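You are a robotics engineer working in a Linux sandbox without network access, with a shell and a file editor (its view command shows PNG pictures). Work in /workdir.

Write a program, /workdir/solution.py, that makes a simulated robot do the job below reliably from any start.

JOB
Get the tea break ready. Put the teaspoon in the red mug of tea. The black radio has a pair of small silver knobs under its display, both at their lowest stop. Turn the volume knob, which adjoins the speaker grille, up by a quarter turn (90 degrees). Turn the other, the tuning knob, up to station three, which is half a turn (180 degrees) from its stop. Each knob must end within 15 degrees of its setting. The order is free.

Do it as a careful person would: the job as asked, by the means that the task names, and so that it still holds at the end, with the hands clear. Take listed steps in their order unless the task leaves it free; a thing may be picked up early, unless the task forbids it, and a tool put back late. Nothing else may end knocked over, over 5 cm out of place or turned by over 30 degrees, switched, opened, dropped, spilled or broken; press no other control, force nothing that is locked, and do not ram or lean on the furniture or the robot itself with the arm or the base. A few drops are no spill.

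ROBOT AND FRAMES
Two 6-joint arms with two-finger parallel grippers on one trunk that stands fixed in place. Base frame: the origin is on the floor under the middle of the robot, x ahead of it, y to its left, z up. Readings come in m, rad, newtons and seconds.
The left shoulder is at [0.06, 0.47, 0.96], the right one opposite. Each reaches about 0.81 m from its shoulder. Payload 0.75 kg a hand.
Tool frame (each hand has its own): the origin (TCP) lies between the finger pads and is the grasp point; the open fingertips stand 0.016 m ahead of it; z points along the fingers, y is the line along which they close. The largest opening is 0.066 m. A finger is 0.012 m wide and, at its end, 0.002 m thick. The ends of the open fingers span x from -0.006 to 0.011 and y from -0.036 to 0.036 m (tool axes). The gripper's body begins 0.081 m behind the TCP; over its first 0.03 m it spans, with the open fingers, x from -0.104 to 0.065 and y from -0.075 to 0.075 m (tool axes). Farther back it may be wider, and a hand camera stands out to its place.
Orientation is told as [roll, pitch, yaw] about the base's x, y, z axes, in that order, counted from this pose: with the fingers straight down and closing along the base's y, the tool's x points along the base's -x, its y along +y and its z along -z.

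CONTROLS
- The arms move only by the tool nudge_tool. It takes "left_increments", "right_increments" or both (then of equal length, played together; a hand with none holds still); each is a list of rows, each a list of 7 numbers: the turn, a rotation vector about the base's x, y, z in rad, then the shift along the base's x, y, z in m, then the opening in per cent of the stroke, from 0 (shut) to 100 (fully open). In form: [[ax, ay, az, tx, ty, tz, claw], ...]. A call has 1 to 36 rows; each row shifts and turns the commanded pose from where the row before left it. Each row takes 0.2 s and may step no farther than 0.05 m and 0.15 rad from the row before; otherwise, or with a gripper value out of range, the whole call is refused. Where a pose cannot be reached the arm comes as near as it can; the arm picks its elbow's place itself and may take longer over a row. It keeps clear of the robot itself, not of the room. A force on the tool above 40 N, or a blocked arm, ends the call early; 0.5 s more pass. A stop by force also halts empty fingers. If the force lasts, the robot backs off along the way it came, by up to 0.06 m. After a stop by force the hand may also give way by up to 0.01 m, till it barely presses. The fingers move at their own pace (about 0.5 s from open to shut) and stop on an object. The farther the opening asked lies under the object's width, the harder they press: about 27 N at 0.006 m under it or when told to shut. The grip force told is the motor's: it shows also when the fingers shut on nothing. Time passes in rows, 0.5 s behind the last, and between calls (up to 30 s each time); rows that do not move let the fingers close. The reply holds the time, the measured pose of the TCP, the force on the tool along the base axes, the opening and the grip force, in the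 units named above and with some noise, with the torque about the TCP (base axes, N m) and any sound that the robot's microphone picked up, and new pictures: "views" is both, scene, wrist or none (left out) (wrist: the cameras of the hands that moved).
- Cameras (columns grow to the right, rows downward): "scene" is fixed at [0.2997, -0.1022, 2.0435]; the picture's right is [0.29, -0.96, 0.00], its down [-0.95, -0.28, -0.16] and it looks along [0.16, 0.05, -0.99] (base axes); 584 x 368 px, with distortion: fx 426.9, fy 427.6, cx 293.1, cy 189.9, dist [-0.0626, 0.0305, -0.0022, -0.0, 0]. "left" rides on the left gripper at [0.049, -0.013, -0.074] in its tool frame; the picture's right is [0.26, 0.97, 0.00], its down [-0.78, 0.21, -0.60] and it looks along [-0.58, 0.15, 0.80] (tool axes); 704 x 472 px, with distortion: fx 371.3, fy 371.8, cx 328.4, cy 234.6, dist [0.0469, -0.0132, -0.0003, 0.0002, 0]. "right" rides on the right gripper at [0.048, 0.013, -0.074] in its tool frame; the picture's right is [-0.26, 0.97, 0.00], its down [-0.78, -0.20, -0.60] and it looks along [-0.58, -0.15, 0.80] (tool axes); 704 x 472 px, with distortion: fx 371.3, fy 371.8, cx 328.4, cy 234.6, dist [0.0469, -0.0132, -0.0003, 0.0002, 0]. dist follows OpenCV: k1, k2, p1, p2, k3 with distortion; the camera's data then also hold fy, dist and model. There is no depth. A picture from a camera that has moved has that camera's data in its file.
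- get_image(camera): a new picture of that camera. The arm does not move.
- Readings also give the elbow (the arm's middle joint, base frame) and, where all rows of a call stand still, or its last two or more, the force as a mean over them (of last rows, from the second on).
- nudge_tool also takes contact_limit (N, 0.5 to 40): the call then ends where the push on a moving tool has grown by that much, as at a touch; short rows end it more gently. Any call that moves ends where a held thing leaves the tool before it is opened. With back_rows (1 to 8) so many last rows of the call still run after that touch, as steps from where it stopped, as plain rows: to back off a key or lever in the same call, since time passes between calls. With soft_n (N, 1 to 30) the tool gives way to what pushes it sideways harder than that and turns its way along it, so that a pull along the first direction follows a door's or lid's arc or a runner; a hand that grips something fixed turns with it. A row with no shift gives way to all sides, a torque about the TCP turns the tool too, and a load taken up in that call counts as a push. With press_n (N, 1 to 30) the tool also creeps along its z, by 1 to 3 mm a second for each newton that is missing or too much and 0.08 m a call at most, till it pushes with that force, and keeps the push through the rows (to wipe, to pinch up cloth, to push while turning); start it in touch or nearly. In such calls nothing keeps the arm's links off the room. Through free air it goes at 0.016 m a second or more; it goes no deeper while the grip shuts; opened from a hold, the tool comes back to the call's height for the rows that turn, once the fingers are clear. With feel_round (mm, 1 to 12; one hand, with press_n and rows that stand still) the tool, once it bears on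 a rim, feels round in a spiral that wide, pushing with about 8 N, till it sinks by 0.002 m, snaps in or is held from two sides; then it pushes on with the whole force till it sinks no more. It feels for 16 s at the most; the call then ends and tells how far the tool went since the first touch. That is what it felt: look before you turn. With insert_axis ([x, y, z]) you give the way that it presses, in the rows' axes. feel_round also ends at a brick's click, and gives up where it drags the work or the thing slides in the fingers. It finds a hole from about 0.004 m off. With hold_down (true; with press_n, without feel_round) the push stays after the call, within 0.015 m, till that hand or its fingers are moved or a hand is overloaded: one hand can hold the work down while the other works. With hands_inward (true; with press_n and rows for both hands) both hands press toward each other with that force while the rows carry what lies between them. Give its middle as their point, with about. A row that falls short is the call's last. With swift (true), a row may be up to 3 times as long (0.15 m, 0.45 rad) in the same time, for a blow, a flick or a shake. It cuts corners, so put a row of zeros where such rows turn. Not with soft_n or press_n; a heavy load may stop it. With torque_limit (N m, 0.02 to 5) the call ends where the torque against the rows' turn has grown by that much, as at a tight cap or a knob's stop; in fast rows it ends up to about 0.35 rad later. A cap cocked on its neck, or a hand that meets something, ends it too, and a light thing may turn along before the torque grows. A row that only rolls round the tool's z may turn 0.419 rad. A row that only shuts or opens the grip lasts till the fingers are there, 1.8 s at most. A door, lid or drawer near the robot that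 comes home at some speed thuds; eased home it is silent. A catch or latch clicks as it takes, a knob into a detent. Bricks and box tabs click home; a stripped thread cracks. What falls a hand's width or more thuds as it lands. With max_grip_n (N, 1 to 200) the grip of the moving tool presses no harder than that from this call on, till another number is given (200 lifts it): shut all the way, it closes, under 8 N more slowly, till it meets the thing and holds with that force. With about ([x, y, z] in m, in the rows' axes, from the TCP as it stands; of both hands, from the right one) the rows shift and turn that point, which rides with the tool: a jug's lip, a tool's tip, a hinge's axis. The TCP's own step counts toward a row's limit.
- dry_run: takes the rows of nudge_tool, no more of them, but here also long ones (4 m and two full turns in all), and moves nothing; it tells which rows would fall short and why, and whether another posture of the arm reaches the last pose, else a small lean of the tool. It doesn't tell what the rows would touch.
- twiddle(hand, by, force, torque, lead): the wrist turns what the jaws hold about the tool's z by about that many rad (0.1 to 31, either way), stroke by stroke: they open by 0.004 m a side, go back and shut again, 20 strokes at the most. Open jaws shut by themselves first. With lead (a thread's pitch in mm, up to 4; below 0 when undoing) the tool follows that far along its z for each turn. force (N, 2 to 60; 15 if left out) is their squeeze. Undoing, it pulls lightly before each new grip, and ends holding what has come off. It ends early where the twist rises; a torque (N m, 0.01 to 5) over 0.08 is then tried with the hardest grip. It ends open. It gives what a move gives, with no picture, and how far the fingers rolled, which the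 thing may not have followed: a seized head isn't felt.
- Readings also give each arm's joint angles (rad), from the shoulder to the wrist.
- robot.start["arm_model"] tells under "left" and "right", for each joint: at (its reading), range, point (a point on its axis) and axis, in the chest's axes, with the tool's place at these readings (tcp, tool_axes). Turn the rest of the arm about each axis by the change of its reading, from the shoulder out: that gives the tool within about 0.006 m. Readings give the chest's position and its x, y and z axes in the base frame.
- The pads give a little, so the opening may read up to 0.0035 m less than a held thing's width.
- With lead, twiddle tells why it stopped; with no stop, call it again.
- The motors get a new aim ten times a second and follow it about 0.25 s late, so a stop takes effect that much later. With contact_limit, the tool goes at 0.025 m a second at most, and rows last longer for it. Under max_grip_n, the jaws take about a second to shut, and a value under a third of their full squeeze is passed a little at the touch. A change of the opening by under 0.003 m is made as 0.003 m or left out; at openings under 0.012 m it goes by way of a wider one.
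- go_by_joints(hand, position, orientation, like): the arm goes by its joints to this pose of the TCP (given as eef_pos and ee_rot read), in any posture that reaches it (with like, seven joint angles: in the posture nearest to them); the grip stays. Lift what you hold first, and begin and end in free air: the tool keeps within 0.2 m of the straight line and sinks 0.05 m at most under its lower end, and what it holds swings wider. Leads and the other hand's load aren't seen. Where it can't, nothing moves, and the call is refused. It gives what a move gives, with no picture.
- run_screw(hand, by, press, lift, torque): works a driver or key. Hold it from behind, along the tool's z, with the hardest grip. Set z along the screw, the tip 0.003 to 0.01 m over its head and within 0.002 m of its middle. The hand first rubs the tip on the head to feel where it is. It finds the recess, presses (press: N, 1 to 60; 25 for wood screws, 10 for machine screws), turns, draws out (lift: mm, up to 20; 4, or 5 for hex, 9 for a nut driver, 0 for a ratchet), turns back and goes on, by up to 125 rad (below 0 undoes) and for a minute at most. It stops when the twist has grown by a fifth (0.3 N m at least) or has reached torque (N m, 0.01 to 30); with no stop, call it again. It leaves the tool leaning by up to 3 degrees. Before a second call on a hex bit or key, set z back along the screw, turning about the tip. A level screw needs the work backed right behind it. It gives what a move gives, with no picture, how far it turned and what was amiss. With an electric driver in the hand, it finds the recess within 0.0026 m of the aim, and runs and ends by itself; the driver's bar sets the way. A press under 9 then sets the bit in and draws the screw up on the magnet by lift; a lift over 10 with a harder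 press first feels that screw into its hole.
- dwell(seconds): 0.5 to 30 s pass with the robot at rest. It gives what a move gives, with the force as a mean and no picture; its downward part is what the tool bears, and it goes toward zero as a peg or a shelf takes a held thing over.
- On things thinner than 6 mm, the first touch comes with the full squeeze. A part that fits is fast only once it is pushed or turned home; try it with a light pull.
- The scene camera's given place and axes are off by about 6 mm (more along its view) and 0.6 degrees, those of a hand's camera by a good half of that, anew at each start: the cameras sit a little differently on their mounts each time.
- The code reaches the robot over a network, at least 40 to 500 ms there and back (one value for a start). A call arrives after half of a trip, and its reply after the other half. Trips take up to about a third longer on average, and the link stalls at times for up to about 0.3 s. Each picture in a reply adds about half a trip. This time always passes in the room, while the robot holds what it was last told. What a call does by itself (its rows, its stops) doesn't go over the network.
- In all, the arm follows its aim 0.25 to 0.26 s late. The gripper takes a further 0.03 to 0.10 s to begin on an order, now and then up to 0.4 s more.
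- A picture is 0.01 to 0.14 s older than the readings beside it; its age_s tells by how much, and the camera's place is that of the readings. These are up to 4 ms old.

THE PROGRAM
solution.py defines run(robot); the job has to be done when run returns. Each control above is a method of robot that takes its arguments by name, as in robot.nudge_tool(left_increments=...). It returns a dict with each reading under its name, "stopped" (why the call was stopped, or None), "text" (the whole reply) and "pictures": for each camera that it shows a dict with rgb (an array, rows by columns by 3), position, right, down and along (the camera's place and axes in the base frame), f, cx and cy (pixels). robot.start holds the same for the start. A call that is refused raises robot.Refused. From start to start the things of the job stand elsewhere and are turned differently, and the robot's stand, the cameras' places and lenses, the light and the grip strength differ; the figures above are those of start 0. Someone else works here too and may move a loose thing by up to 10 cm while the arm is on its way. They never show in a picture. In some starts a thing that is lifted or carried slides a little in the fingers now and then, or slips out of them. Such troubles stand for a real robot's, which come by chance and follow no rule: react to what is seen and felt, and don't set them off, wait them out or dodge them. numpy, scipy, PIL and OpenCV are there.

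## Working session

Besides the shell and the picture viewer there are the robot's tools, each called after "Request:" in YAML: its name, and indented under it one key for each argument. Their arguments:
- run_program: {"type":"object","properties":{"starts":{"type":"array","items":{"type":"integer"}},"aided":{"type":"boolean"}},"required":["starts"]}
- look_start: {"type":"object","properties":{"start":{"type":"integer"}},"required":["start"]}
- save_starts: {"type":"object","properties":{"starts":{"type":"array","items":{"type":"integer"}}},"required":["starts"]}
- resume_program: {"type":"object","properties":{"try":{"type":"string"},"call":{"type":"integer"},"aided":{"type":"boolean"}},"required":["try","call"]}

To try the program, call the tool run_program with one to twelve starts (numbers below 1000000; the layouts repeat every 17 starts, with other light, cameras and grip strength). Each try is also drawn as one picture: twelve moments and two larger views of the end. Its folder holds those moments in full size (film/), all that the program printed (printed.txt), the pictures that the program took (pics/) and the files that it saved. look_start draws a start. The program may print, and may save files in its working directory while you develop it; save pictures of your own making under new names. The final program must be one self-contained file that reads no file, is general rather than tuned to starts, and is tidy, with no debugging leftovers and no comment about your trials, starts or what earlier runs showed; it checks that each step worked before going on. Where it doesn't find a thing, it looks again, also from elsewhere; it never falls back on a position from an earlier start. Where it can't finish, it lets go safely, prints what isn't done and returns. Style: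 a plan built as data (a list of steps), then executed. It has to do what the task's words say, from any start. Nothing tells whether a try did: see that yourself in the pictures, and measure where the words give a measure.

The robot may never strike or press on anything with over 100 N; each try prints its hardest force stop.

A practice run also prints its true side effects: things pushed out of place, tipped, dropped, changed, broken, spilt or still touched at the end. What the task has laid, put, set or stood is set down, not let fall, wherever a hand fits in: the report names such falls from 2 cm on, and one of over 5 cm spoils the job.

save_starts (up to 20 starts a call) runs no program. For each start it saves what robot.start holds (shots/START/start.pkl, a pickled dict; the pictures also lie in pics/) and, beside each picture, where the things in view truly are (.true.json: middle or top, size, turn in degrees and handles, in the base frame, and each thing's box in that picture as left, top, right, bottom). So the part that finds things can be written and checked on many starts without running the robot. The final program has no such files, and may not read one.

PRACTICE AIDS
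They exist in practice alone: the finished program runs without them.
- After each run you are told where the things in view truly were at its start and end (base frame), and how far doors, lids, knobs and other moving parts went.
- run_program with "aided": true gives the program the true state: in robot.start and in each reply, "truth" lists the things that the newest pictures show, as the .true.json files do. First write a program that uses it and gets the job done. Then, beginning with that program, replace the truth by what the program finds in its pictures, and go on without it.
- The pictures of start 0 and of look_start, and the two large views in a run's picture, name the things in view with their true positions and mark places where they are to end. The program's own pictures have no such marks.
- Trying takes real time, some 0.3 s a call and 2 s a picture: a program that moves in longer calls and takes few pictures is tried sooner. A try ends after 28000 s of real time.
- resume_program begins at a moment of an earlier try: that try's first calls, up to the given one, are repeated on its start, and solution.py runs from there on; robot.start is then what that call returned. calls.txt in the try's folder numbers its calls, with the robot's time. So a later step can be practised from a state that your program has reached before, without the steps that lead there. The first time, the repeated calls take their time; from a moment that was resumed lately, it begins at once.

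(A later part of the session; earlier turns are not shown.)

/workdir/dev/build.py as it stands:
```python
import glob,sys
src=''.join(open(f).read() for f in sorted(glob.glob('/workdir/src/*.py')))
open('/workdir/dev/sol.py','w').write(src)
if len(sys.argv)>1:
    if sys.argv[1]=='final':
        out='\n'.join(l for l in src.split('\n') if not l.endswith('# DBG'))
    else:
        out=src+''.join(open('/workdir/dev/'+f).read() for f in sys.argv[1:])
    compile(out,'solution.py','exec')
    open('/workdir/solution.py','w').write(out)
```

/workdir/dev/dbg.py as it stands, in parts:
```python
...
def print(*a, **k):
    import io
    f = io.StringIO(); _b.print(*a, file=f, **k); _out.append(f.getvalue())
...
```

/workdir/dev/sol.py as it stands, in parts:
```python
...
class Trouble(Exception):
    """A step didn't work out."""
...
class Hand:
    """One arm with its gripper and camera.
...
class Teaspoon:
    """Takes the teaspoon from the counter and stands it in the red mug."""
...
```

```bash
cd /workdir; cat src/80_spoon.py; cat dev/show.sh dev/x11.py dev/x12.py dev/dbg.py
```

```text
# ---------------------------------------------------------------- handling the spoon

EMPTY_GRIP = 0.0005                 # fingers that are shut farther hold nothing
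ALL_YAWS = np.arange(0, 360, 6) * DEG
SURE, FAINT = 0.5, 0.3              # scores of a spoon in a picture from above


def yaw_of(pose):
    return np.arctan2(pose.rot[1, 0], pose.rot[0, 0])


def levelled(pose):
    return Pose(pose.pos, turn(Z * yaw_of(pose)))


class Watcher:
    """The free hand, which watches from the side how the spoon goes into the mug."""

    def __init__(self, planner, post):
        """Take a picture of the mug without the spoon from this pose, then make way for the other hand."""
        self.hand, self.rim = planner.hand, planner.rim()
        self.hand.opening = STROKE
        planner.travel(post, hand_hull(STROKE))
        self.hand.relax()
        self.bearing = self.hand.joints[0]
        self.look()
        self.empty = self.view
        self.hand.swivel(self.bearing + planner.aside())

    def look(self):
        """Take a picture; give how far the mug's rim lies from where it was."""
        if abs(self.hand.joints[0] - self.bearing) > ASIDE / 4:
            self.hand.swivel(self.bearing)
            self.hand.relax()
        self.view = self.hand.look()
        before, seen = self.rim, find_mug(self.view, self.rim, 0.13)
        if seen is None:
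            raise Trouble("the mug can't be seen from the side")
        self.rim = seen
        print('   watch', ((seen - before) * 1000).round(), np.round(fit_mug.q, 2), len(self.hand.robot.log))  # DBG
        return seen - before

    def hanging(self, spoon, hinge):
        """Where the spoon truly hangs, if it is meant to have this pose from the mug's rim.

        Gives how far the place of the grip is shifted, and the spoon's turn about the hinge there.
        """
        aside, rise, swing = combinations(*[np.arange(-0.036, 0.037, 0.003)] * 2, np.arange(-45, 46, 3) * DEG)
        rot = Rotation.from_rotvec(swing[:, None] * hinge).as_matrix() @ spoon.rot
        shifts = aside[:, None] * unit(np.cross(self.rim - self.view.camera.pos, Z)) + rise[:, None] * Z
        poses = Pose(self.rim + place(spoon, HANDLE_GRIP * X) + shifts - HANDLE_GRIP * rot[..., 0], rot)
        scores = trace_spoon(self.view, new_marks(self.view, self.empty), poses, BOWL_STENCIL)
        best = (scores - 0.3 * swing ** 2 - 80 * (aside ** 2 + rise ** 2)).argmax()
        print('   hanging %.2f' % scores[best], round(aside[best] * 1000), round(rise[best] * 1000), round(swing[best] / DEG), 'tip', ((place(pick(poses, best), SPOON_TIP) - self.rim) * 1000).round())  # DBG
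        self.hand.robot.note('trace', self.hand.side, tuple(pick(poses, best)))  # DBG
        if scores[best] < 0.35:
            raise Trouble("the spoon doesn't show over the mug")
        return shifts[best], turn(swing[best] * hinge)

    def sees_spoon_in_mug(self):
        """Whether a handle now stands out of the mug."""
        self.look()
        azimuth, lean, off = combinations(np.arange(0, 360, 4) * DEG, np.arange(0, 41, 4) * DEG, [0.024, 0.03, 0.036])
        rot = turns("ZY", azimuth, np.pi / 2 + lean)
        rests = self.rim + off[:, None] * (turns("Z", azimuth) @ X)
        poses = Pose(rests - np.einsum("nij,nj->ni", rot, spoon_line(0.07 - MUG_DEPTH / np.cos(lean))), rot)
        scores = trace_spoon(self.view, new_marks(self.view, self.empty), poses, HANDLE_STENCIL)
        print('   in mug %.2f' % scores.max())  # DBG
        self.hand.robot.note('trace', self.hand.side, tuple(pick(poses, scores.argmax())))  # DBG
        return scores.max() > 0.35


class Teaspoon:
    """Takes the teaspoon from the counter and stands it in the red mug."""

    def __init__(self, robot, hands):
        self.robot, self.hands = robot, hands
        self.table = self.planner = self.hand = self.watcher = None
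        self.pose = None                        # on the counter
        self.grasp = None
        self.held = None                        # its pose in the tool frame, while it is in the fingers
        self.over = None                        # the tool's pose that is planned for it over the mug
        self.mug_offset = None                  # the planner's offset at the mug
        self.doubted = []                       # places where a hand didn't find it
        self.setbacks = self.relaid = 0
        self.done = False

    def overviews(self):
        """Pictures of the counter from above, each with how much less it counts: the fixed camera's, then the hands'."""
        view = View(self.robot.get_image(camera="scene")["pictures"]["scene"])
        self.table = Table(view)
        yield view, 0.0
        for hand, y in zip([self.hands[0], *self.hands], (0.3, 0.12, -0.08)):
            planner, x = Planner(hand, self.table, self.setbacks), self.table.front
            patch = np.column_stack(combinations(x + np.linspace(0.02, 0.28, 6), y + np.linspace(-0.11, 0.11, 5), [COUNTER]))
            hand.open()
            planner.travel(planner.viewpoint(hand.look(), patch, hand.pose, 0.28, hand_hull(STROKE)), hand_hull(STROKE))
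            view = hand.look()
            hand.withdraw()
            yield view, 0.1

    def doubts(self, spot):
        return sum(np.linalg.norm((spot - doubted)[:2]) < 0.02 for doubted in self.doubted)

    def survey(self):
        """With both hands out of the way, look at the counter, from more places if need be, and make a plan."""
        self.hand = self.watcher = self.pose = None
        for hand in self.hands:
            hand.withdraw()
        best = -np.inf
        for view, discount in self.overviews():
            self.table.take_in(view)
            if self.table.mug is None:
                rim = find_mug(view, WORK_AREA[0] + MUG_HEIGHT * Z, WORK_AREA[1])
                if rim is not None:
                    self.table.put_mug(rim)
            for score, pose in guess_spoons(view, *WORK_AREA, ALL_YAWS, self.table):
                if score > FAINT and score - discount - 0.15 * self.doubts(pose.pos) > best:
                    best, self.pose = score - discount - 0.15 * self.doubts(pose.pos), pose
            print('survey %.2f' % best, self.pose and (self.pose.pos, round(yaw_of(self.pose) / DEG)), self.table.mug, len(self.table.posts), len(self.table.unseen), 'front %.3f' % self.table.front)  # DBG
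            steps = best > SURE and self.table.mug is not None and self.plan(daring=False)
            if steps:
                return steps
        if self.pose is None or self.table.mug is None:
            raise Trouble(f"the {'spoon' if self.pose is None else 'red mug'} wasn't found")
        steps = self.plan(daring=False) or self.plan(daring=True)
        if not steps:
            self.doubted.append(self.pose.pos)
            raise Trouble("no hand can get at the spoon")
        return steps

    def plan(self, daring):
        """The steps that take the spoon into the mug, or else to where it lies better for that; None if there are none."""
        planners, options = [Planner(hand, self.table, self.setbacks, daring) for hand in self.hands], []
        for planner, other in (planners, planners[::-1]):
            cost, grasp = planner.straight_in(self.pose)
            post = grasp and other.watchpoint(planner.entry(in_hand(grasp)).over)
            options.append((cost if post else np.inf, planner, grasp,
                            [partial(self.post_watcher, other, post), self.locate_mug, self.make_out, self.pick_up,
                             self.bring_over_mug, self.stand_in_mug]))
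            if options[-1][0] > 1 and self.relaid < 5:
                cost, grasp, spot = planner.laid_anew(self.pose)
                options.append((cost + 0.8 + self.relaid, planner, grasp,
                                [self.make_out, self.pick_up, partial(self.lay_down, spot)]))
        cost, planner, grasp, steps = min(options, key=lambda option: option[0])
        if not np.isfinite(cost):
            return None
        self.planner, self.hand, self.grasp = planner, planner.hand, grasp
        print('plan', self.hand.side, [round(float(o[0]), 2) for o in options], 'direct' if len(steps) > 3 else 'relay', grasp.station, (Rotation.from_matrix(grasp.rot @ FINGERS_DOWN).as_euler('XYZ') / DEG).round(), 'daring' * daring)  # DBG
        return steps

    def hull(self):
        spoon = [] if self.held is None else [place(self.held, SPOON_BODY)]
        return np.vstack([hand_hull(self.hand.width), *spoon])

    def travel(self, goal):
        self.planner.travel(goal, self.hull())

    def look_at(self, points, near, distance):
        self.travel(self.planner.viewpoint(self.hand.look(), points, near, distance, self.hull()))
        return self.hand.look()

    def entry(self, like=None):
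        entry = self.planner.entry(self.held or in_hand(self.grasp), like)
        if not np.isfinite(entry.cost):
            raise Trouble("the hand has no room at the mug")
        return entry

    def post_watcher(self, planner, post):
        self.watcher = Watcher(planner, post)

    def locate_mug(self):
        """Measure where the mug stands for the hand that will carry the spoon."""
        self.hand.grip(LOOK_OPENING)
        self.over = self.entry().over
        for distance in (0.16, 0.22):
            view = self.look_at(circle(self.table.mug, X, Y, 0.05, 16)[:, 0], self.over, distance)
            seen = find_mug(view, self.table.mug, 0.06)
            print('   mug', None if seen is None else ((seen - self.table.mug) * 1000).round(), np.round(fit_mug.q, 2), len(self.robot.log))  # DBG
            if seen is not None and np.linalg.norm(seen - self.table.mug) < 0.05:
                self.mug_offset = seen - self.table.mug
                return
        raise Trouble("the mug isn't where it seemed to be")

    def make_out(self):
        """Measure the spoon's pose with the hand's camera."""
        if self.hand.opening != LOOK_OPENING:
            self.hand.grip(LOOK_OPENING)
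        frame = np.column_stack(combinations(np.linspace(-0.085, 0.085, 7), [-0.015, 0.015], [0.007]))
        for distance in (0.15, 0.2):
            view = self.look_at(place(self.pose, frame), grasp_pose(self.pose, self.grasp, 0.07), distance)
            yaws = yaw_of(self.pose) + np.arange(-20, 21, 5) * DEG
            _, guess = guess_spoons(view, self.pose.pos, 0.05, yaws)[0]
            seen = fit_spoon(view, guess, [0.006, 0.006, 0.001, 0.03, 0.005, 0.07])
            print('   seen', seen and (within(self.pose, seen.pos) * 1000).round(), np.round(fit_spoon.q, 2), len(self.robot.log))  # DBG
            if seen:
                break
        if not seen or np.linalg.norm((seen.pos - self.pose.pos)[:2]) > 0.03 and not self.doubts(self.pose.pos):
            self.doubted.append(self.pose.pos)
            raise Trouble("the spoon isn't where it seemed to be")
        self.planner.offset = seen.pos - self.pose.pos
        self.pose = levelled(seen)

    def pick_up(self):
        """Steer the fingers down beside the handle, feel for the counter, and pinch."""
        hand, grasp = self.hand, self.grasp
        self.travel(grasp_pose(self.pose, grasp, APPROACH))
        for height, opening in ((0.02, LOOK_OPENING), (0.01, PINCH_OPENING)):
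            seen = fit_spoon(hand.look(), self.pose, [0.001, 0.003, 0.001, 0.02, 0.004, 0.02])
            print('   near', seen and (within(self.pose, seen.pos) * 1000).round(), np.round(fit_spoon.q, 2), len(self.robot.log))  # DBG
            if seen is None or np.linalg.norm(seen.pos - self.pose.pos) > 0.018:
                raise Trouble("the spoon doesn't show under the hand")
            self.pose, hand.opening = levelled(seen), opening
            hand.go(grasp_pose(self.pose, grasp, height), 0.008)
        spot = grasp_pose(self.pose, grasp).pos
        landed = hand.touch_down(spot, 0.04)    # where the handle hangs over the edge, there is nothing to feel
        print('   touch', landed, ((hand.pose.pos - spot) @ self.pose.rot * 1000).round(1))  # DBG
        sunk = (spot[2] - hand.pose.pos[2]) * Z
        self.pose = shifted(self.pose, -sunk * landed)
        if landed and abs(hand.pose.rot[2, 1]) > np.sin(8 * DEG):
            hand.squeeze(0.013)
            hand.touch_down(hand.pose.pos, 0.006)
        if not EMPTY_GRIP < hand.squeeze(0) < 0.013:
            raise Trouble("the fingers missed the spoon")
        held = in_hand(Grasp(within(self.pose, place(hand.pose, TIP))[0], grasp.rot))
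        self.held = held if landed else shifted(held, sunk @ hand.pose.rot)
        hand.go(grasp_pose(self.pose, grasp, APPROACH), 0.01)
        self.check_hold()

    def check_hold(self):
        print('   hold', self.hand.width, len(self.robot.log))  # DBG
        self.robot.peek(self.hand.side)  # DBG
        if self.hand.width < EMPTY_GRIP:
            raise Trouble("the spoon slipped out of the fingers")

    def lay_down(self, spot):
        """Lay the spoon on the counter at this pose."""
        hand, grasp = self.hand, self.grasp
        spot = shifted(spot, (self.pose.pos[2] - spot.pos[2]) * Z)
        self.travel(grasp_pose(spot, grasp, APPROACH))
        self.check_hold()
        hand.go(grasp_pose(spot, grasp, 0.015), 0.008)
        hand.touch_down(grasp_pose(spot, grasp).pos, 0.045)
        print()  # DBG
        hand.squeeze(PINCH_OPENING)
        self.held = None
        self.relaid += 1
        hand.go(grasp_pose(spot, grasp, APPROACH), 0.01)

    def take_bearings(self):
        """Learn from the watching hand where the mug stands and how the spoon hangs in the fingers."""
        tool, planner = self.hand.pose, self.planner
        moved = self.watcher.look() * [1, 1, 0]
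        if np.linalg.norm(moved) > 0.006:
            self.table.put_mug(self.table.mug + moved)
        spoon = Pose(place(tool, self.held.pos) - planner.rim(), tool.rot @ self.held.rot)
        shift, swing = self.watcher.hanging(spoon, tool.rot[:, 1])
        rot = swing @ spoon.rot
        slide = max(shift @ -rot[:, 0], 0) * -rot[:, 0] / 2
        grip = place(spoon, HANDLE_GRIP * X) + planner.rim() + slide
        self.held = Pose(within(tool, grip - HANDLE_GRIP * rot[:, 0]), tool.rot.T @ rot)
        planner.offset = planner.offset - (shift - slide)

    def bring_over_mug(self):
        """Hang the spoon over the mug, till the other hand sees its bowl over the middle."""
        hand, self.planner.offset = self.hand, self.mug_offset
        self.travel(self.entry(self.over.rot).over)
        for _ in range(5):
            self.check_hold()
            self.take_bearings()
            over = self.entry(hand.pose.rot).over
            if np.linalg.norm(over.pos - hand.pose.pos) < 0.012 and np.linalg.norm(turn_between(over.rot, hand.pose.rot)) < 0.2:
                return
            hand.go(over, 0.015)
        raise Trouble("the spoon doesn't come to hang over the mug")

    def stand_in_mug(self):
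        """Lower the spoon bowl first to the bottom of the mug, and let it lean on the rim."""
        hand = self.hand
        _, over, inside = self.entry(hand.pose.rot)
        try:
            hand.go(between(over, inside, 0.15), 0.01)
            hand.go(inside, 0.01)
        except Trouble:
            hand.go(over, 0.01)
            raise
        print('   in', ((hand.pose.pos - inside.pos) * 1000).round(), hand.force, round(_, 2))  # DBG
        self.watcher.hand.look(); self.robot.peek(self.hand.side)  # DBG
        hand.squeeze(RELEASE_OPENING)
        self.held = None
        hand.go(shifted(inside, 0.02 * Z - 0.06 * inside.rot[:, 2]), 0.012)
        hand.withdraw()
        self.done = self.watcher.sees_spoon_in_mug()
        if not self.done:
            raise Trouble("the spoon doesn't show in the mug")

    def put_back(self):
        """Lay a spoon that is still in the fingers on a free part of the counter."""
        if self.watcher:
            self.watcher.hand.withdraw()
            self.watcher = None
        self.lay_down(self.planner.laid_anew(self.pose, self.grasp)[2] or self.pose)

    def recover(self):
        """Put the spoon back if the fingers still hold it; if they have lost it, see whether it has landed in the mug."""
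        self.setbacks += 1
        if self.held is not None and self.hand.squeeze(0) > EMPTY_GRIP:
            self.put_back()
        elif self.hand:
            lost, self.held = self.held is not None, None
            self.hand.squeeze(max(self.hand.width, RELEASE_OPENING))
            self.hand.withdraw()
            self.done = lost and bool(self.watcher) and self.watcher.sees_spoon_in_mug()

    def put_in_mug(self):
        if self.held is not None:
            self.put_back()
        while not self.done:
            for step in self.survey():
                step()
#!/bin/bash
# show.sh RUN [extra grep -v pattern]
for d in /workdir/runs/$1*; do echo "== ${d##*/}"; sed 's/steps[-0-9. /]*//' $d/dbg.txt | grep -v "travel\|track\|  grip\|rolled\|^read\|heard\|^ *$${2:+\\|$2}" | cut -c1-200 | sed 's/array//g; s/\. / /g; s/\.\]/]/g' | tr -s ' ' | tr '\n' '|' | sed 's/|survey/\nsurvey/g; s/|spoon:/\n  !/g; s/|put the teaspoon in the red mug:/\n  !/g; s/\[ /[/g'; echo; done
@logged
def run(robot):
    H=[Hand(robot,s) for s in ('left','right')]
    for h in H:h.look(robot.start)
    S=Teaspoon(robot,H)
    _b.print('ok',carry_out(Step('spoon',S.put_in_mug,S.recover,12)))
    for h in H:h.withdraw()
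_run = run
@logged
def run(robot):
    _run(robot)
    _b.print(''.join(l for l in _out if l.startswith(('turn the','put the','take the','Not done','The tea'))))


# ---- development only
import pickle as _pickle, traceback as _tb
np.set_printoptions(precision=3, suppress=True, linewidth=200)
import builtins as _b
_out = []
def print(*a, **k):
    import io
    f = io.StringIO(); _b.print(*a, file=f, **k); _out.append(f.getvalue())
class Logged:
    def __init__(s, robot):
        s._r = robot; s.start = robot.start; s.Refused = robot.Refused; s.log = [('start', {}, dict(robot.start))]; s.last = robot.start
    def __getattr__(s, name):
        f = getattr(s._r, name)
        def call(**kw):
            r = f(**kw); s.log.append((name, kw, dict(r))); s.last = r
            if r.get('stopped') or 'out of reach' in r['text']: print('  [call %d]' % (len(s.log) - 1), r.get('stopped'), [l[:150] for l in r['text'].split('\n') if 'out of reach' in l])
            snd = [l for l in r['text'].split('\n') if 'sound' in l or 'heard' in l]
            if snd: print('  [call %d]' % (len(s.log) - 1), snd)
            return r
        return call
    def note(s, *a): s.log[-1][2].setdefault('notes', []).append(a)
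    def peek(s, side):
        if "truth" not in s.last: return
        r = s.get_image(camera=side); T = s.truth(r).get('teaspoon')
        if T: print('      truth', T['centre'], T.get('yaw'), T.get('tilt'), T.get('foot_top_z'))
    def truth(s, r=None): return {t['name']: t for t in (r or s.last).get('truth', [])}
def logged(fn):
    def run(robot):
        r = Logged(robot)
        try: fn(r)
        except Exception: print(_tb.format_exc()[-1200:]); _b.print(_tb.format_exc()[-120:])
        finally: _pickle.dump(r.log, open('log.pkl', 'wb')); open('dbg.txt', 'w').write(''.join(_out)); _b.print('calls', len(r.log))
    return run
def knobR(t,phi):
    t=np.radians(t);z=np.array([np.cos(t),0,-np.sin(t)]);y=np.array([0,1,0.]);x=np.cross(y,z)
    return turn([np.radians(phi),0,0])@np.c_[x,y,z]
def graspR(sdir,a):
    s=heading(sdir*DEG);a=a*DEG
    z=-np.cos(a)*Z+np.sin(a)*s; y=np.cross(Z,s)
    return np.c_[np.cross(y,z),y,z]
def jgo(h,pos,rot):
    q=h.arm.solve(Pose(np.array(pos,float),rot),h.joints)
    if h.arm.room(q)<0: print('unreachable',pos,q); return False
    return h.follow([q])
```

```bash
cd /workdir; dev/show.sh 023; ls runs | tail -14
```

```text
== 023_start114
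survey 0.75 (([0.356, 0.094, 0.91 ]), 96) [0.37 -0.056 1.005] 19 55 front 0.302|plan left [2.69, 2.06, inf, 5.0] relay -0.008 [8 -8 -0] | seen [7 -4 -2] [0.71 1 ] 8| near [-0 -0 2] [0.71 0.82] 10| near [-1 -1 1] [0.74 0.82] 12| touch True [-0.8 -0.1 2.3]| [call 22] stopped in row 7 (left hand): the held thing left the tool; the commanded pose is now the measured one []
  ! the left arm was stopped on its way
survey 0.76 (([0.356, 0.088, 0.91 ]), 96) [0.37 -0.056 1.005] 19 55 front 0.302|plan left [2.76, 2.31, inf, 5.16] relay -0.008 [-8 0 0] | seen [10 -5 -3] [0.82 1 ] 33| near [0 -0 0] [0.77 0.83] 35| near [-1 0 2] [0.81 0.83] 37| touch True [0.7 0.7 1.4]| hold 0.0056 50| truth [0.358, 0.093, 0.948] 94.0 5 [0.939, 0.956]| [call 51] stopped in row 6 (left hand): the held thing left the tool; the commanded pose is now the measured one []
  ! the left arm was stopped on its way
survey 0.74 (([0.348, 0.038, 0.91 ]), 84) [0.37 -0.056 1.005] 19 55 front 0.302|plan left [inf, 3.69, inf, 5.46] relay -0.008 [-24 8 180] | seen [10 4 -2] [0.82 1 ] 62| near [4 -12 -4] [0.71 0.57] 64| near [3 -3 -2] [0.84 0.62] 66| touch True [-0 -0.6 7.2]| hold 0.0018 77| truth [0.352, 0.043, 0.95] 92.0 64 [0.93, 0.97]| hold 0.0018 79| truth [0.345, 0.151, 0.958] 102.0 64 [0.942, 0.975]| 
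survey 0.65 (([0.338, 0.14 , 0.91 ]), 108) [0.372 -0.058 1.005] 19 55 front 0.300|plan left [1.05, 3.03, 1.94, 5.6] direct -0.028 [-0 -15 0] | watch [10 4 9] [0.92 1 ] 97| mug [6 15 -1] [0.94 1 ] 102| seen [14 -4 -0] [0.76 1 ] 106| near [2 -2 -3] [0.73 0.94] 108| near [-0 -0 -0] [0.71 0.96] 110| touch True [-0.1 -0.6 5.1]| hold 0.0016 117| truth [0.339, 0.148, 0.949] 120.0 87 [0.929, 0.969]| hold 0.0016 120| truth [0.384, -0.072, 1.114] 173.0 100 [1.043, 1.185]| watch [0 -0 0] [0.96 1 ] 124| hanging 0.80 -6 -6 0 tip [-3 4 28]| in [3 -1 -0] [1.3 -1.5 5.1] 0.78| truth [0.376, -0.073, 1.009] 169.0 100 [0.938, 1.08]| watch [0 0 -0] [0.88 1 ] 134| in mug 0.69|
== 023_start115
survey 0.81 (([0.382, 0.08 , 0.91 ]), 6) [0.388 -0.066 1.005] 10 10 front 0.258|plan left [0.46, 1.34, 4.92] direct -0.028 [-5 -30 180] | watch [-2 -4 -0] [0.94 1 ] 7| mug [0 16 -2] [0.97 1 ] 12| seen [4 17 -1] [0.73 0.59] 15| near [3 -1 -4] [0.66 0.65] 17| near [1 -1 0] [0.69 0.57] 19| touch True [0.5 -0.3 5.3]| hold 0.0068 26| truth [0.382, 0.089, 0.949] 6.0 1 [0.941, 0.956]| hold 0.0065 28| truth [0.389, -0.067, 1.115] 112.0 89 [1.045, 1.185]| watch [0 0 -0] [0.9 1 ] 32| hanging 0.67 -3 3 -3 tip [1 -2 38]| in [2 -0 2] [1.7 -3.9 6.7] 0.28| truth [0.39, -0.066, 0.997] 118.0 85 [0.927, 1.067]| watch [-0 -0 0] [0.89 1 ] 42| in mug 0.83|
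== 023_start116
survey 0.72 (([0.544, 0.136, 0.91 ]), 90) [0.402 0.046 1.005] 10 40 front 0.316|plan left [inf, 2.77, inf, inf] relay -0.008 [-8 16 -0] | seen [-5 7 2] [0.67 1 ] 8| near [-2 1 1] [0.64 0.87] 10| near [-0 0 -1] [0.68 0.87] 12| touch True [-0.2 0 -6.7]| hold 0.0055 31| truth [0.534, 0.131, 0.942] 94.0 3 [0.933, 0.952]| hold 0.0055 33| truth [0.451, 0.157, 0.947] -11.0 10 [0.935, 0.958]| 
survey 0.84 (([0.454, 0.16 , 0.91 ]), -12) [0.402 0.046 1.005] 7 40 front 0.316|plan left [0.82, inf, inf] direct -0.028 [-5 -30 180] | watch [-5 -19 -21] [1 1] 51| mug [-0 -1 12] [0.94 1 ] 56| seen [-2 1 -2] [0.92 1 ] 60| near [-1 -9 -2] [0.92 0.73] 62| near [1 -2 1] [0.9 0.57] 64| touch True [1.3 -1.7 4.2]| hold 0.0065 72| truth [0.445, 0.155, 0.947] -10.0 12 [0.937, 0.957]| hold 0.0066 75| truth [0.405, 0.038, 1.12] -156.0 84 [1.049, 1.191]| watch [0 1 -1] [1 1] 79| hanging 0.75 0 9 0 tip [-3 -2 46]| hold 0.0066 80| truth [0.412, 0.036, 1.105] -177.0 79 [1.034, 1.176]| watch [-0 -1 1] [1 1] 82| hanging 0.79 -3 -3 -3 tip [1 -1 27]| in [0 -1 3] [1.4 -2.2 6.3] 0.44| truth [0.406, 0.043, 0.996] -167.0 81 [0.925, 1.067]| watch [0 2 -1] [0.93 1 ] 92| in mug 0.76|
== 023_start117
survey 0.92 (([0.434, 0.19 , 0.91 ]), 0) [0.464 0.068 1.005] 13 0 front 0.310|plan left [0.31, inf, inf] direct -0.028 [-0 -30 180] | watch [-14 -18 0] [1 1] 7| mug [-9 -2 -3] [0.96 1 ] 12| seen [-6 -9 -2] [0.99 1 ] 15| near [1 5 -1] [0.9 0.53] 17| near [-1 -0 -3] [1 0.57] 19| touch True [0.8 -0.7 5.3]| hold 0.007 26| truth [0.429, 0.181, 0.947] 0.0 2 [0.938, 0.955]| hold 0.007 28| truth [0.464, 0.059, 1.107] 109.0 87 [1.037, 1.178]| watch [-0 0 0] [1 1] 32| hanging 0.82 -6 -6 0 tip [-3 3 29]| in [-1 -2 1] [2.4 -2.6 6.6] 0.16| truth [0.463, 0.055, 0.994] 110.0 87 [0.923, 1.064]| watch [0 0 -0] [0.97 1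 ] 42| in mug 0.55|
== 023_start118
survey 0.74 (([0.32 , -0.006, 0.91 ]), -102) [0.468 -0.06 1.005] 13 65 front 0.284|plan left [0.82, 2.32, 1.77] direct -0.028 [5 -25 180] | watch [-21 12 15] [1 1] 7| mug [-22 7 2] [0.62 1 ] 12| seen [-4 -23 -0] [0.82 1 ] 15| near [1 -3 -0] [0.96 0.6 ] 17| near [-0 -1 1] [0.97 0.55] 19| touch True [0 0.4 0.5]| hold 0.0064 28| truth [0.295, 0.008, 0.946] -104.0 1 [0.939, 0.954]| hold 0.0064 30| truth [0.453, -0.054, 1.109] -158.0 89 [1.039, 1.179]| watch [-1 -1 1] [1 1] 34| hanging 0.77 12 -3 3 tip [6 -5 32]| in [0 1 1] [1.1 -1.5 6 ] 0.59| truth [0.447, -0.046, 0.995] 172.0 87 [0.924, 1.065]| watch [1 2 -1] [0.94 1 ] 44| in mug 0.79|
== 023_start119
survey 0.70 (([0.548, 0.142, 0.91 ]), 120) [0.38 0.06 1.005] 13 0 front 0.314|plan left [inf, 3.41, inf, inf] relay -0.008 [-24 8 180] | seen [-5 6 6] [0.96 0.95] 8| near [3 3 0] [0.85 0.57] 10| near [1 1 0] [0.85 0.61] 12| touch True [0.1 0.6 -1.7]| hold 0.0052 28| truth [0.541, 0.139, 0.949] 121.0 17 [0.937, 0.961]| hold 0.0052 30| truth [0.541, 0.165, 0.952] -2.0 18 [0.939, 0.966]| 
survey 0.87 (([0.548, 0.164, 0.91 ]), 0) [0.38 0.06 1.005] 13 0 front 0.314|plan left [1.07, 2.65, inf, inf] direct -0.028 [10 -25 0] | watch [-2 4 15] [1 1] 50| mug [-9 -9 7] [0.82 0.79] 55| seen [-6 -10 2] [0.9 1 ] 58| near [1 1 -1] [0.62 0.83] 60| near [-3 -1 2] [0.7 0.88] 62| touch True [-0.3 -0.3 -0.1]| hold 0.0014 75| truth [0.539, 0.157, 0.95] -10.0 75 [0.929, 0.971]| hold 0.0014 77| truth [0.391, 0.059, 1.116] 124.0 98 [1.045, 1.187]| watch [0 0 -0] [1 1] 81| hanging 0.72 -3 -12 -6 tip [-11 7 29]| hold 0.0014 82| truth [0.402, 0.051, 1.119] 124.0 98 [1.048, 1.19]| watch [-0 -0 0] [1 1] 84| hanging 0.70 3 24 3 tip [7 -6 54]| hold 0.0014 85| truth [0.399, 0.056, 1.105] 128.0 97 [1.034, 1.175]| watch [-0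 0 -0] [1 1] 87| hanging 0.84 0 -15 -6 tip [-6 5 29]| in [-1 0 1] [0.4 -2 6.5] 1.79| truth [0.393, 0.057, 1.004] 129.0 97 [0.933, 1.075]| watch [1 1 -1] [0.94 1 ] 97| in mug 0.73|
021_start25
021_start27
022_start106
022_start107
022_start108
022_start109
022_start113
022_start114
023_start114
023_start115
023_start116
023_start117
023_start118
023_start119
```

```bash
cd /workdir/dev; cat > x13.py <<'E'
# forced fallbacks: scene camera blind to the spoon on the first survey; a fault while carrying; a fault at the knob
_guess = guess_spoons
_state = {'blind': True, 'carry': True, 'knob': True}
def guess_spoons(view, centre, span, yaws, table=None):
    if table and _state['blind'] and view.grey.shape[0] < 400: return []
    return _guess(view, centre, span, yaws, table)
_tb_ = Teaspoon.take_bearings
def _take(self):
    _state['blind'] = False
    if _state['carry']:
        _state['carry'] = False
        raise Trouble('forced fault over the mug')
    _tb_(self)
Teaspoon.take_bearings = _take
_roll = Hand.roll
def _r(self, a):
    if _state['knob'] and self.opening == 0:
        _state['knob'] = False
        raise Trouble('forced fault at the knob')
    _roll(self, a)
Hand.roll = _r
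_run = run
@logged
def run(robot):
    _run(robot)
    _b.print(''.join(l for l in _out if l.startswith(('turn the','put the','take the','Not done','The tea'))))
E
python3 build.py dbg.py x13.py
```

```text
(no output)
```

Request:
run_program:
  starts: [8,9,10,13]
  aided: true

```text
start 8: the program ran to its end; ended at 416 s after 250 calls; force stops 0; side effects: none; picture: runs/024_start8/film.png
truly, at the start (base frame, m): teaspoon middle [0.506, 0.133, 0.917], turned -3.0 degrees; red mug middle [0.331, -0.009, 0.958], turned 79.0 degrees; site radio volume knob middle [0.721, -0.252, 0.966], turned to 0.0 degrees (shut 0.0, open 270.0); site radio tuning knob middle [0.721, -0.299, 0.966], turned to 0.0 degrees (shut 0.0, open 270.0); lid middle [0.46, -0.2, 0.998], turned -90.0 degrees; blue mug middle [0.388, 0.536, 0.958], turned -130.0 degrees; biscuit tin middle [0.46, -0.2, 0.952], turned -90.0 degrees; yellow mug middle [0.406, 0.252, 0.958], turned -70.0 degrees; milk mug middle [0.54, 0.531, 0.965], turned -90.0 degrees; kettle switch middle [0.584, 0.462, 0.948], turned to 0.0 degrees (shut 0.0, open 14.0); bread slice middle [0.36, -0.44, 0.917]; kettle lid middle [0.681, 0.514, 1.125], turned to -0.0 degrees (shut 0.0, open 82.0); kettle middle [0.68, 0.486, 1.024], turned -90.0 degrees; blue dish cloth middle [0.56, 0.22, 0.913], its own corners [[0.5, 0.281, 0.911], [0.499, 0.276, 0.913], [0.502, 0.275, 0.914], [0.506, 0.28, 0.916]], 26% lying open
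truly, at the end (base frame, m): teaspoon middle [0.427, 0.025, 0.917], turned -121.0 degrees; red mug middle [0.331, -0.009, 0.958], turned 79.0 degrees; site radio volume knob middle [0.721, -0.255, 0.966], turned to 90.0 degrees (shut 0.0, open 270.0); site radio tuning knob middle [0.722, -0.301, 0.966], turned to 180.2 degrees (shut 0.0, open 270.0); blue mug middle [0.388, 0.536, 0.958], turned -130.0 degrees; bread slice middle [0.36, -0.44, 0.917]; toaster browning dial middle [0.531, -0.58, 0.948], turned to 100.0 degrees (shut 0.0, open 250.0); toaster cancel button middle [0.535, -0.52, 0.948], slid to -0.0 (shut 0.0, open 0.002); milk mug middle [0.54, 0.531, 0.965], turned -90.0 degrees; yellow mug middle [0.406, 0.252, 0.958], turned -70.0 degrees; kettle switch middle [0.584, 0.462, 0.948], turned to 0.0 degrees (shut 0.0, open 14.0); toaster lever middle [0.641, -0.55, 1.036], slid to -0.0 (shut 0.0, open 0.076); lid middle [0.46, -0.2, 0.998], turned -90.0 degrees; kettle lid middle [0.681, 0.514, 1.125], turned to -0.0 degrees (shut 0.0, open 82.0)
truly, parts that move: site radio volume knob turns from 0 (shut) to 270 (open) degrees: 0 at the start, 0 to 90 on the way, 90 at the end; site radio tuning knob turns from 0 (shut) to 270 (open) degrees: 0 at the start, 0 to 180.2 on the way, 180.2 at the end; kettle switch turns from 0 (shut) to 14 (open) degrees: 0 at the start, 0 to 0 on the way, 0 at the end; kettle lid turns from 0 (shut) to 82 (open) degrees: -0 at the start, -0 to -0 on the way, -0 at the end; toaster lever slides from 0 (shut) to 76 (open) mm: -0 at the start, -0 to -0 on the way, -0 at the end; toaster browning dial turns from 0 (shut) to 250 (open) degrees: 100 at the start, 100 to 100 on the way, 100 at the end; toaster cancel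 button slides from 0 (shut) to 2 (open) mm: -0 at the start, -0 to -0 on the way, -0 at the end; fan heater heat dial turns from 0 (shut) to 120 (open) degrees: 0 at the start, 0 to 0 on the way, 0 at the end
turn the volume knob: forced fault at the knob
put the teaspoon in the red mug: no hand can get at the spoon
put the teaspoon in the red mug: forced fault over the mug
put the teaspoon in the red mug: the left arm was stopped on its way
The tea break is ready.

calls 251

start 9: the program ran to its end; ended at 476 s after 276 calls; force stops 0; side effects: none; picture: runs/024_start9/film.png
truly, at the start (base frame, m): teaspoon middle [0.527, 0.178, 0.917], turned 168.0 degrees; red mug middle [0.424, 0.076, 0.958], turned -90.0 degrees; site radio volume knob middle [0.771, -0.202, 0.966], turned to 0.0 degrees (shut 0.0, open 270.0); site radio tuning knob middle [0.771, -0.249, 0.966], turned to 0.0 degrees (shut 0.0, open 270.0); blue mug middle [0.438, 0.586, 0.958], turned -130.0 degrees; lid middle [0.51, -0.15, 0.998], turned -90.0 degrees; yellow mug middle [0.456, 0.302, 0.958], turned -70.0 degrees; biscuit tin middle [0.51, -0.15, 0.952], turned -90.0 degrees; milk mug middle [0.59, 0.581, 0.965], turned -90.0 degrees; kettle switch middle [0.634, 0.512, 0.948], turned to 0.0 degrees (shut 0.0, open 14.0); bread slice middle [0.41, -0.39, 0.917]; kettle lid middle [0.731, 0.564, 1.125], turned to -0.0 degrees (shut 0.0, open 82.0)
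truly, at the end (base frame, m): teaspoon middle [0.446, 0.093, 0.98], turned 148.0 degrees; red mug middle [0.424, 0.076, 0.958], turned -90.0 degrees; site radio volume knob middle [0.769, -0.203, 0.966], turned to 90.0 degrees (shut 0.0, open 270.0); site radio tuning knob middle [0.769, -0.249, 0.966], turned to 179.5 degrees (shut 0.0, open 270.0); blue mug middle [0.438, 0.586, 0.958], turned -130.0 degrees; bread slice middle [0.41, -0.39, 0.917]; yellow mug middle [0.456, 0.302, 0.958], turned -70.0 degrees; toaster browning dial middle [0.581, -0.53, 0.948], turned to 100.0 degrees (shut 0.0, open 250.0); milk mug middle [0.59, 0.581, 0.965], turned -90.0 degrees; toaster cancel button middle [0.585, -0.47, 0.948], slid to -0.0 (shut 0.0, open 0.002); kettle switch middle [0.634, 0.512, 0.948], turned to 0.0 degrees (shut 0.0, open 14.0); microwave door middle [0.308, -0.934, 0.992], turned to 0.0 degrees (shut 0.0, open 100.0)
truly, parts that move: site radio volume knob turns from 0 (shut) to 270 (open) degrees: 0 at the start, 0 to 92 on the way, 90 at the end; site radio tuning knob turns from 0 (shut) to 270 (open) degrees: 0 at the start, 0 to 185.9 on the way, 179.5 at the end; kettle switch turns from 0 (shut) to 14 (open) degrees: 0 at the start, 0 to 0 on the way, 0 at the end; kettle lid turns from 0 (shut) to 82 (open) degrees: -0 at the start, -0 to -0 on the way, -0 at the end; toaster lever slides from 0 (shut) to 76 (open) mm: -0 at the start, -0 to -0 on the way, -0 at the end; toaster browning dial turns from 0 (shut) to 250 (open) degrees: 100 at the start, 100 to 100 on the way, 100 at the end; toaster cancel button slides from 0 (shut) to 2 (open) mm: -0 at the start, -0 to -0 on the way, -0 at the end; fan heater heat dial turns from 0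 (shut) to 120 (open) degrees: 0 at the start, 0 to 0 on the way, 0 at the end
turn the volume knob: forced fault at the knob
put the teaspoon in the red mug: forced fault over the mug
put the teaspoon in the red mug: no hand can get at the spoon
The tea break is ready.

calls 277

start 10: the program ran to its end; ended at 476 s after 296 calls; force stops 0; side effects: none; picture: runs/024_start10/film.png
truly, at the start (base frame, m): teaspoon middle [0.487, 0.152, 0.917], turned -170.0 degrees; red mug middle [0.453, 0.043, 0.958], turned 66.0 degrees; site radio volume knob middle [0.721, -0.202, 0.966], turned to 0.0 degrees (shut 0.0, open 270.0); site radio tuning knob middle [0.721, -0.249, 0.966], turned to 0.0 degrees (shut 0.0, open 270.0); lid middle [0.46, -0.15, 0.998], turned -90.0 degrees; blue mug middle [0.388, 0.586, 0.958], turned -130.0 degrees; yellow mug middle [0.406, 0.302, 0.958], turned -70.0 degrees; biscuit tin middle [0.46, -0.15, 0.952], turned -90.0 degrees; milk mug middle [0.54, 0.581, 0.965], turned -90.0 degrees; kettle switch middle [0.584, 0.512, 0.948], turned to 0.0 degrees (shut 0.0, open 14.0); bread slice middle [0.36, -0.39, 0.917]; kettle lid middle [0.681, 0.564, 1.125], turned to -0.0 degrees (shut 0.0, open 82.0); blue dish cloth middle [0.56, 0.27, 0.913], its own corners [[0.5, 0.331, 0.911], [0.499, 0.326, 0.913], [0.502, 0.325, 0.914], [0.506, 0.33, 0.916]], 26% lying open; kettle middle [0.68, 0.536, 1.024], turned -90.0 degrees
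truly, at the end (base frame, m): teaspoon middle [0.461, 0.012, 0.98], turned 117.0 degrees; red mug middle [0.453, 0.043, 0.958], turned 66.0 degrees; site radio volume knob middle [0.72, -0.203, 0.966], turned to 90.0 degrees (shut 0.0, open 270.0); site radio tuning knob middle [0.72, -0.25, 0.966], turned to 179.5 degrees (shut 0.0, open 270.0); blue mug middle [0.388, 0.586, 0.958], turned -130.0 degrees; bread slice middle [0.36, -0.39, 0.917]; yellow mug middle [0.406, 0.302, 0.958], turned -70.0 degrees; toaster browning dial middle [0.531, -0.53, 0.948], turned to 100.0 degrees (shut 0.0, open 250.0); milk mug middle [0.54, 0.581, 0.965], turned -90.0 degrees; toaster cancel button middle [0.535, -0.47, 0.948], slid to -0.0 (shut 0.0, open 0.002); kettle switch middle [0.584, 0.512, 0.948], turned to 0.0 degrees (shut 0.0, open 14.0); toaster lever middle [0.641, -0.5, 1.036], slid to -0.0 (shut 0.0, open 0.076); kettle lid middle [0.681, 0.564, 1.125], turned to -0.0 degrees (shut 0.0, open 82.0); microwave door middle [0.258, -0.934, 0.992], turned to 0.0 degrees (shut 0.0, open 100.0)
truly, parts that move: site radio volume knob turns from 0 (shut) to 270 (open) degrees: 0 at the start, 0 to 90.1 on the way, 90 at the end; site radio tuning knob turns from 0 (shut) to 270 (open) degrees: 0 at the start, 0 to 188.1 on the way, 179.5 at the end; kettle switch turns from 0 (shut) to 14 (open) degrees: 0 at the start, 0 to 0 on the way, 0 at the end; kettle lid turns from 0 (shut) to 82 (open) degrees: -0 at the start, -0 to -0 on the way, -0 at the end; toaster lever slides from 0 (shut) to 76 (open) mm: -0 at the start, -0 to -0 on the way, -0 at the end; toaster browning dial turns from 0 (shut) to 250 (open) degrees: 100 at the start, 100 to 100 on the way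, 100 at the end; fan heater heat dial turns from 0 (shut) to 120 (open) degrees: 0 at the start, 0 to 0 on the way, 0 at the end; toaster cancel button slides from 0 (shut) to 2 (open) mm: -0 at the start, -0 to -0 on the way, -0 at the end
turn the volume knob: forced fault at the knob
put the teaspoon in the red mug: the left arm was stopped on its way
put the teaspoon in the red mug: forced fault over the mug
The tea break is ready.

calls 297

start 13: the program ran to its end; ended at 405 s after 245 calls; force stops 0; side effects: none; picture: runs/024_start13/film.png
truly, at the start (base frame, m): teaspoon middle [0.383, 0.089, 0.917], turned 6.0 degrees; red mug middle [0.372, -0.05, 0.958], turned 152.0 degrees; site radio volume knob middle [0.721, -0.302, 0.966], turned to 0.0 degrees (shut 0.0, open 270.0); site radio tuning knob middle [0.721, -0.349, 0.966], turned to 0.0 degrees (shut 0.0, open 270.0); lid middle [0.46, -0.25, 0.998], turned -90.0 degrees; blue mug middle [0.388, 0.486, 0.958], turned -130.0 degrees; biscuit tin middle [0.46, -0.25, 0.952], turned -90.0 degrees; milk mug middle [0.54, 0.481, 0.965], turned -90.0 degrees; bread slice middle [0.36, -0.49, 0.917]; yellow mug middle [0.406, 0.202, 0.958], turned -70.0 degrees; kettle switch middle [0.584, 0.412, 0.948], turned to 0.0 degrees (shut 0.0, open 14.0); kettle lid middle [0.681, 0.464, 1.125], turned to -0.0 degrees (shut 0.0, open 82.0); kettle middle [0.68, 0.436, 1.024], turned -90.0 degrees
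truly, at the end (base frame, m): teaspoon middle [0.396, -0.04, 0.978], turned -131.0 degrees; red mug middle [0.372, -0.05, 0.958], turned 152.0 degrees; site radio volume knob middle [0.72, -0.303, 0.966], turned to 90.1 degrees (shut 0.0, open 270.0); site radio tuning knob middle [0.72, -0.349, 0.966], turned to 180.0 degrees (shut 0.0, open 270.0); blue mug middle [0.388, 0.486, 0.958], turned -130.0 degrees; bread slice middle [0.36, -0.49, 0.917]; toaster cancel button middle [0.535, -0.57, 0.948], slid to -0.0 (shut 0.0, open 0.002); milk mug middle [0.54, 0.481, 0.965], turned -90.0 degrees; toaster browning dial middle [0.531, -0.63, 0.948], turned to 100.0 degrees (shut 0.0, open 250.0); lid middle [0.46, -0.25, 0.998], turned -90.0 degrees; toaster lever middle [0.641, -0.6, 1.036], slid to -0.0 (shut 0.0, open 0.076); yellow mug middle [0.407, 0.203, 0.958], turned -70.0 degrees; kettle switch middle [0.584, 0.412, 0.948], turned to 0.0 degrees (shut 0.0, open 14.0); biscuit tin middle [0.46, -0.25, 0.952], turned -90.0 degrees; kettle lid middle [0.681, 0.464, 1.125], turned to -0.0 degrees (shut 0.0, open 82.0)
truly, parts that move: site radio volume knob turns from 0 (shut) to 270 (open) degrees: 0 at the start, 0 to 90.5 on the way, 90.1 at the end; site radio tuning knob turns from 0 (shut) to 270 (open) degrees: 0 at the start, 0 to 180 on the way, 180 at the end; kettle switch turns from 0 (shut) to 14 (open) degrees: 0 at the start, 0 to 0 on the way, 0 at the end; kettle lid turns from 0 (shut) to 82 (open) degrees: -0 at the start, -0 to -0 on the way, -0 at the end; toaster lever slides from 0 (shut) to 76 (open) mm: -0 at the start, -0 to -0 on the way, -0 at the end; toaster browning dial turns from 0 (shut) to 250 (open) degrees: 100 at the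 start, 100 to 100 on the way, 100 at the end; fan heater heat dial turns from 0 (shut) to 120 (open) degrees: 0 at the start, 0 to 0 on the way, 0 at the end; toaster cancel button slides from 0 (shut) to 2 (open) mm: -0 at the start, -0 to -0 on the way, -0 at the end
turn the volume knob: forced fault at the knob
put the teaspoon in the red mug: the spoon doesn't show under the hand
put the teaspoon in the red mug: forced fault over the mug
The tea break is ready.

calls 246
```

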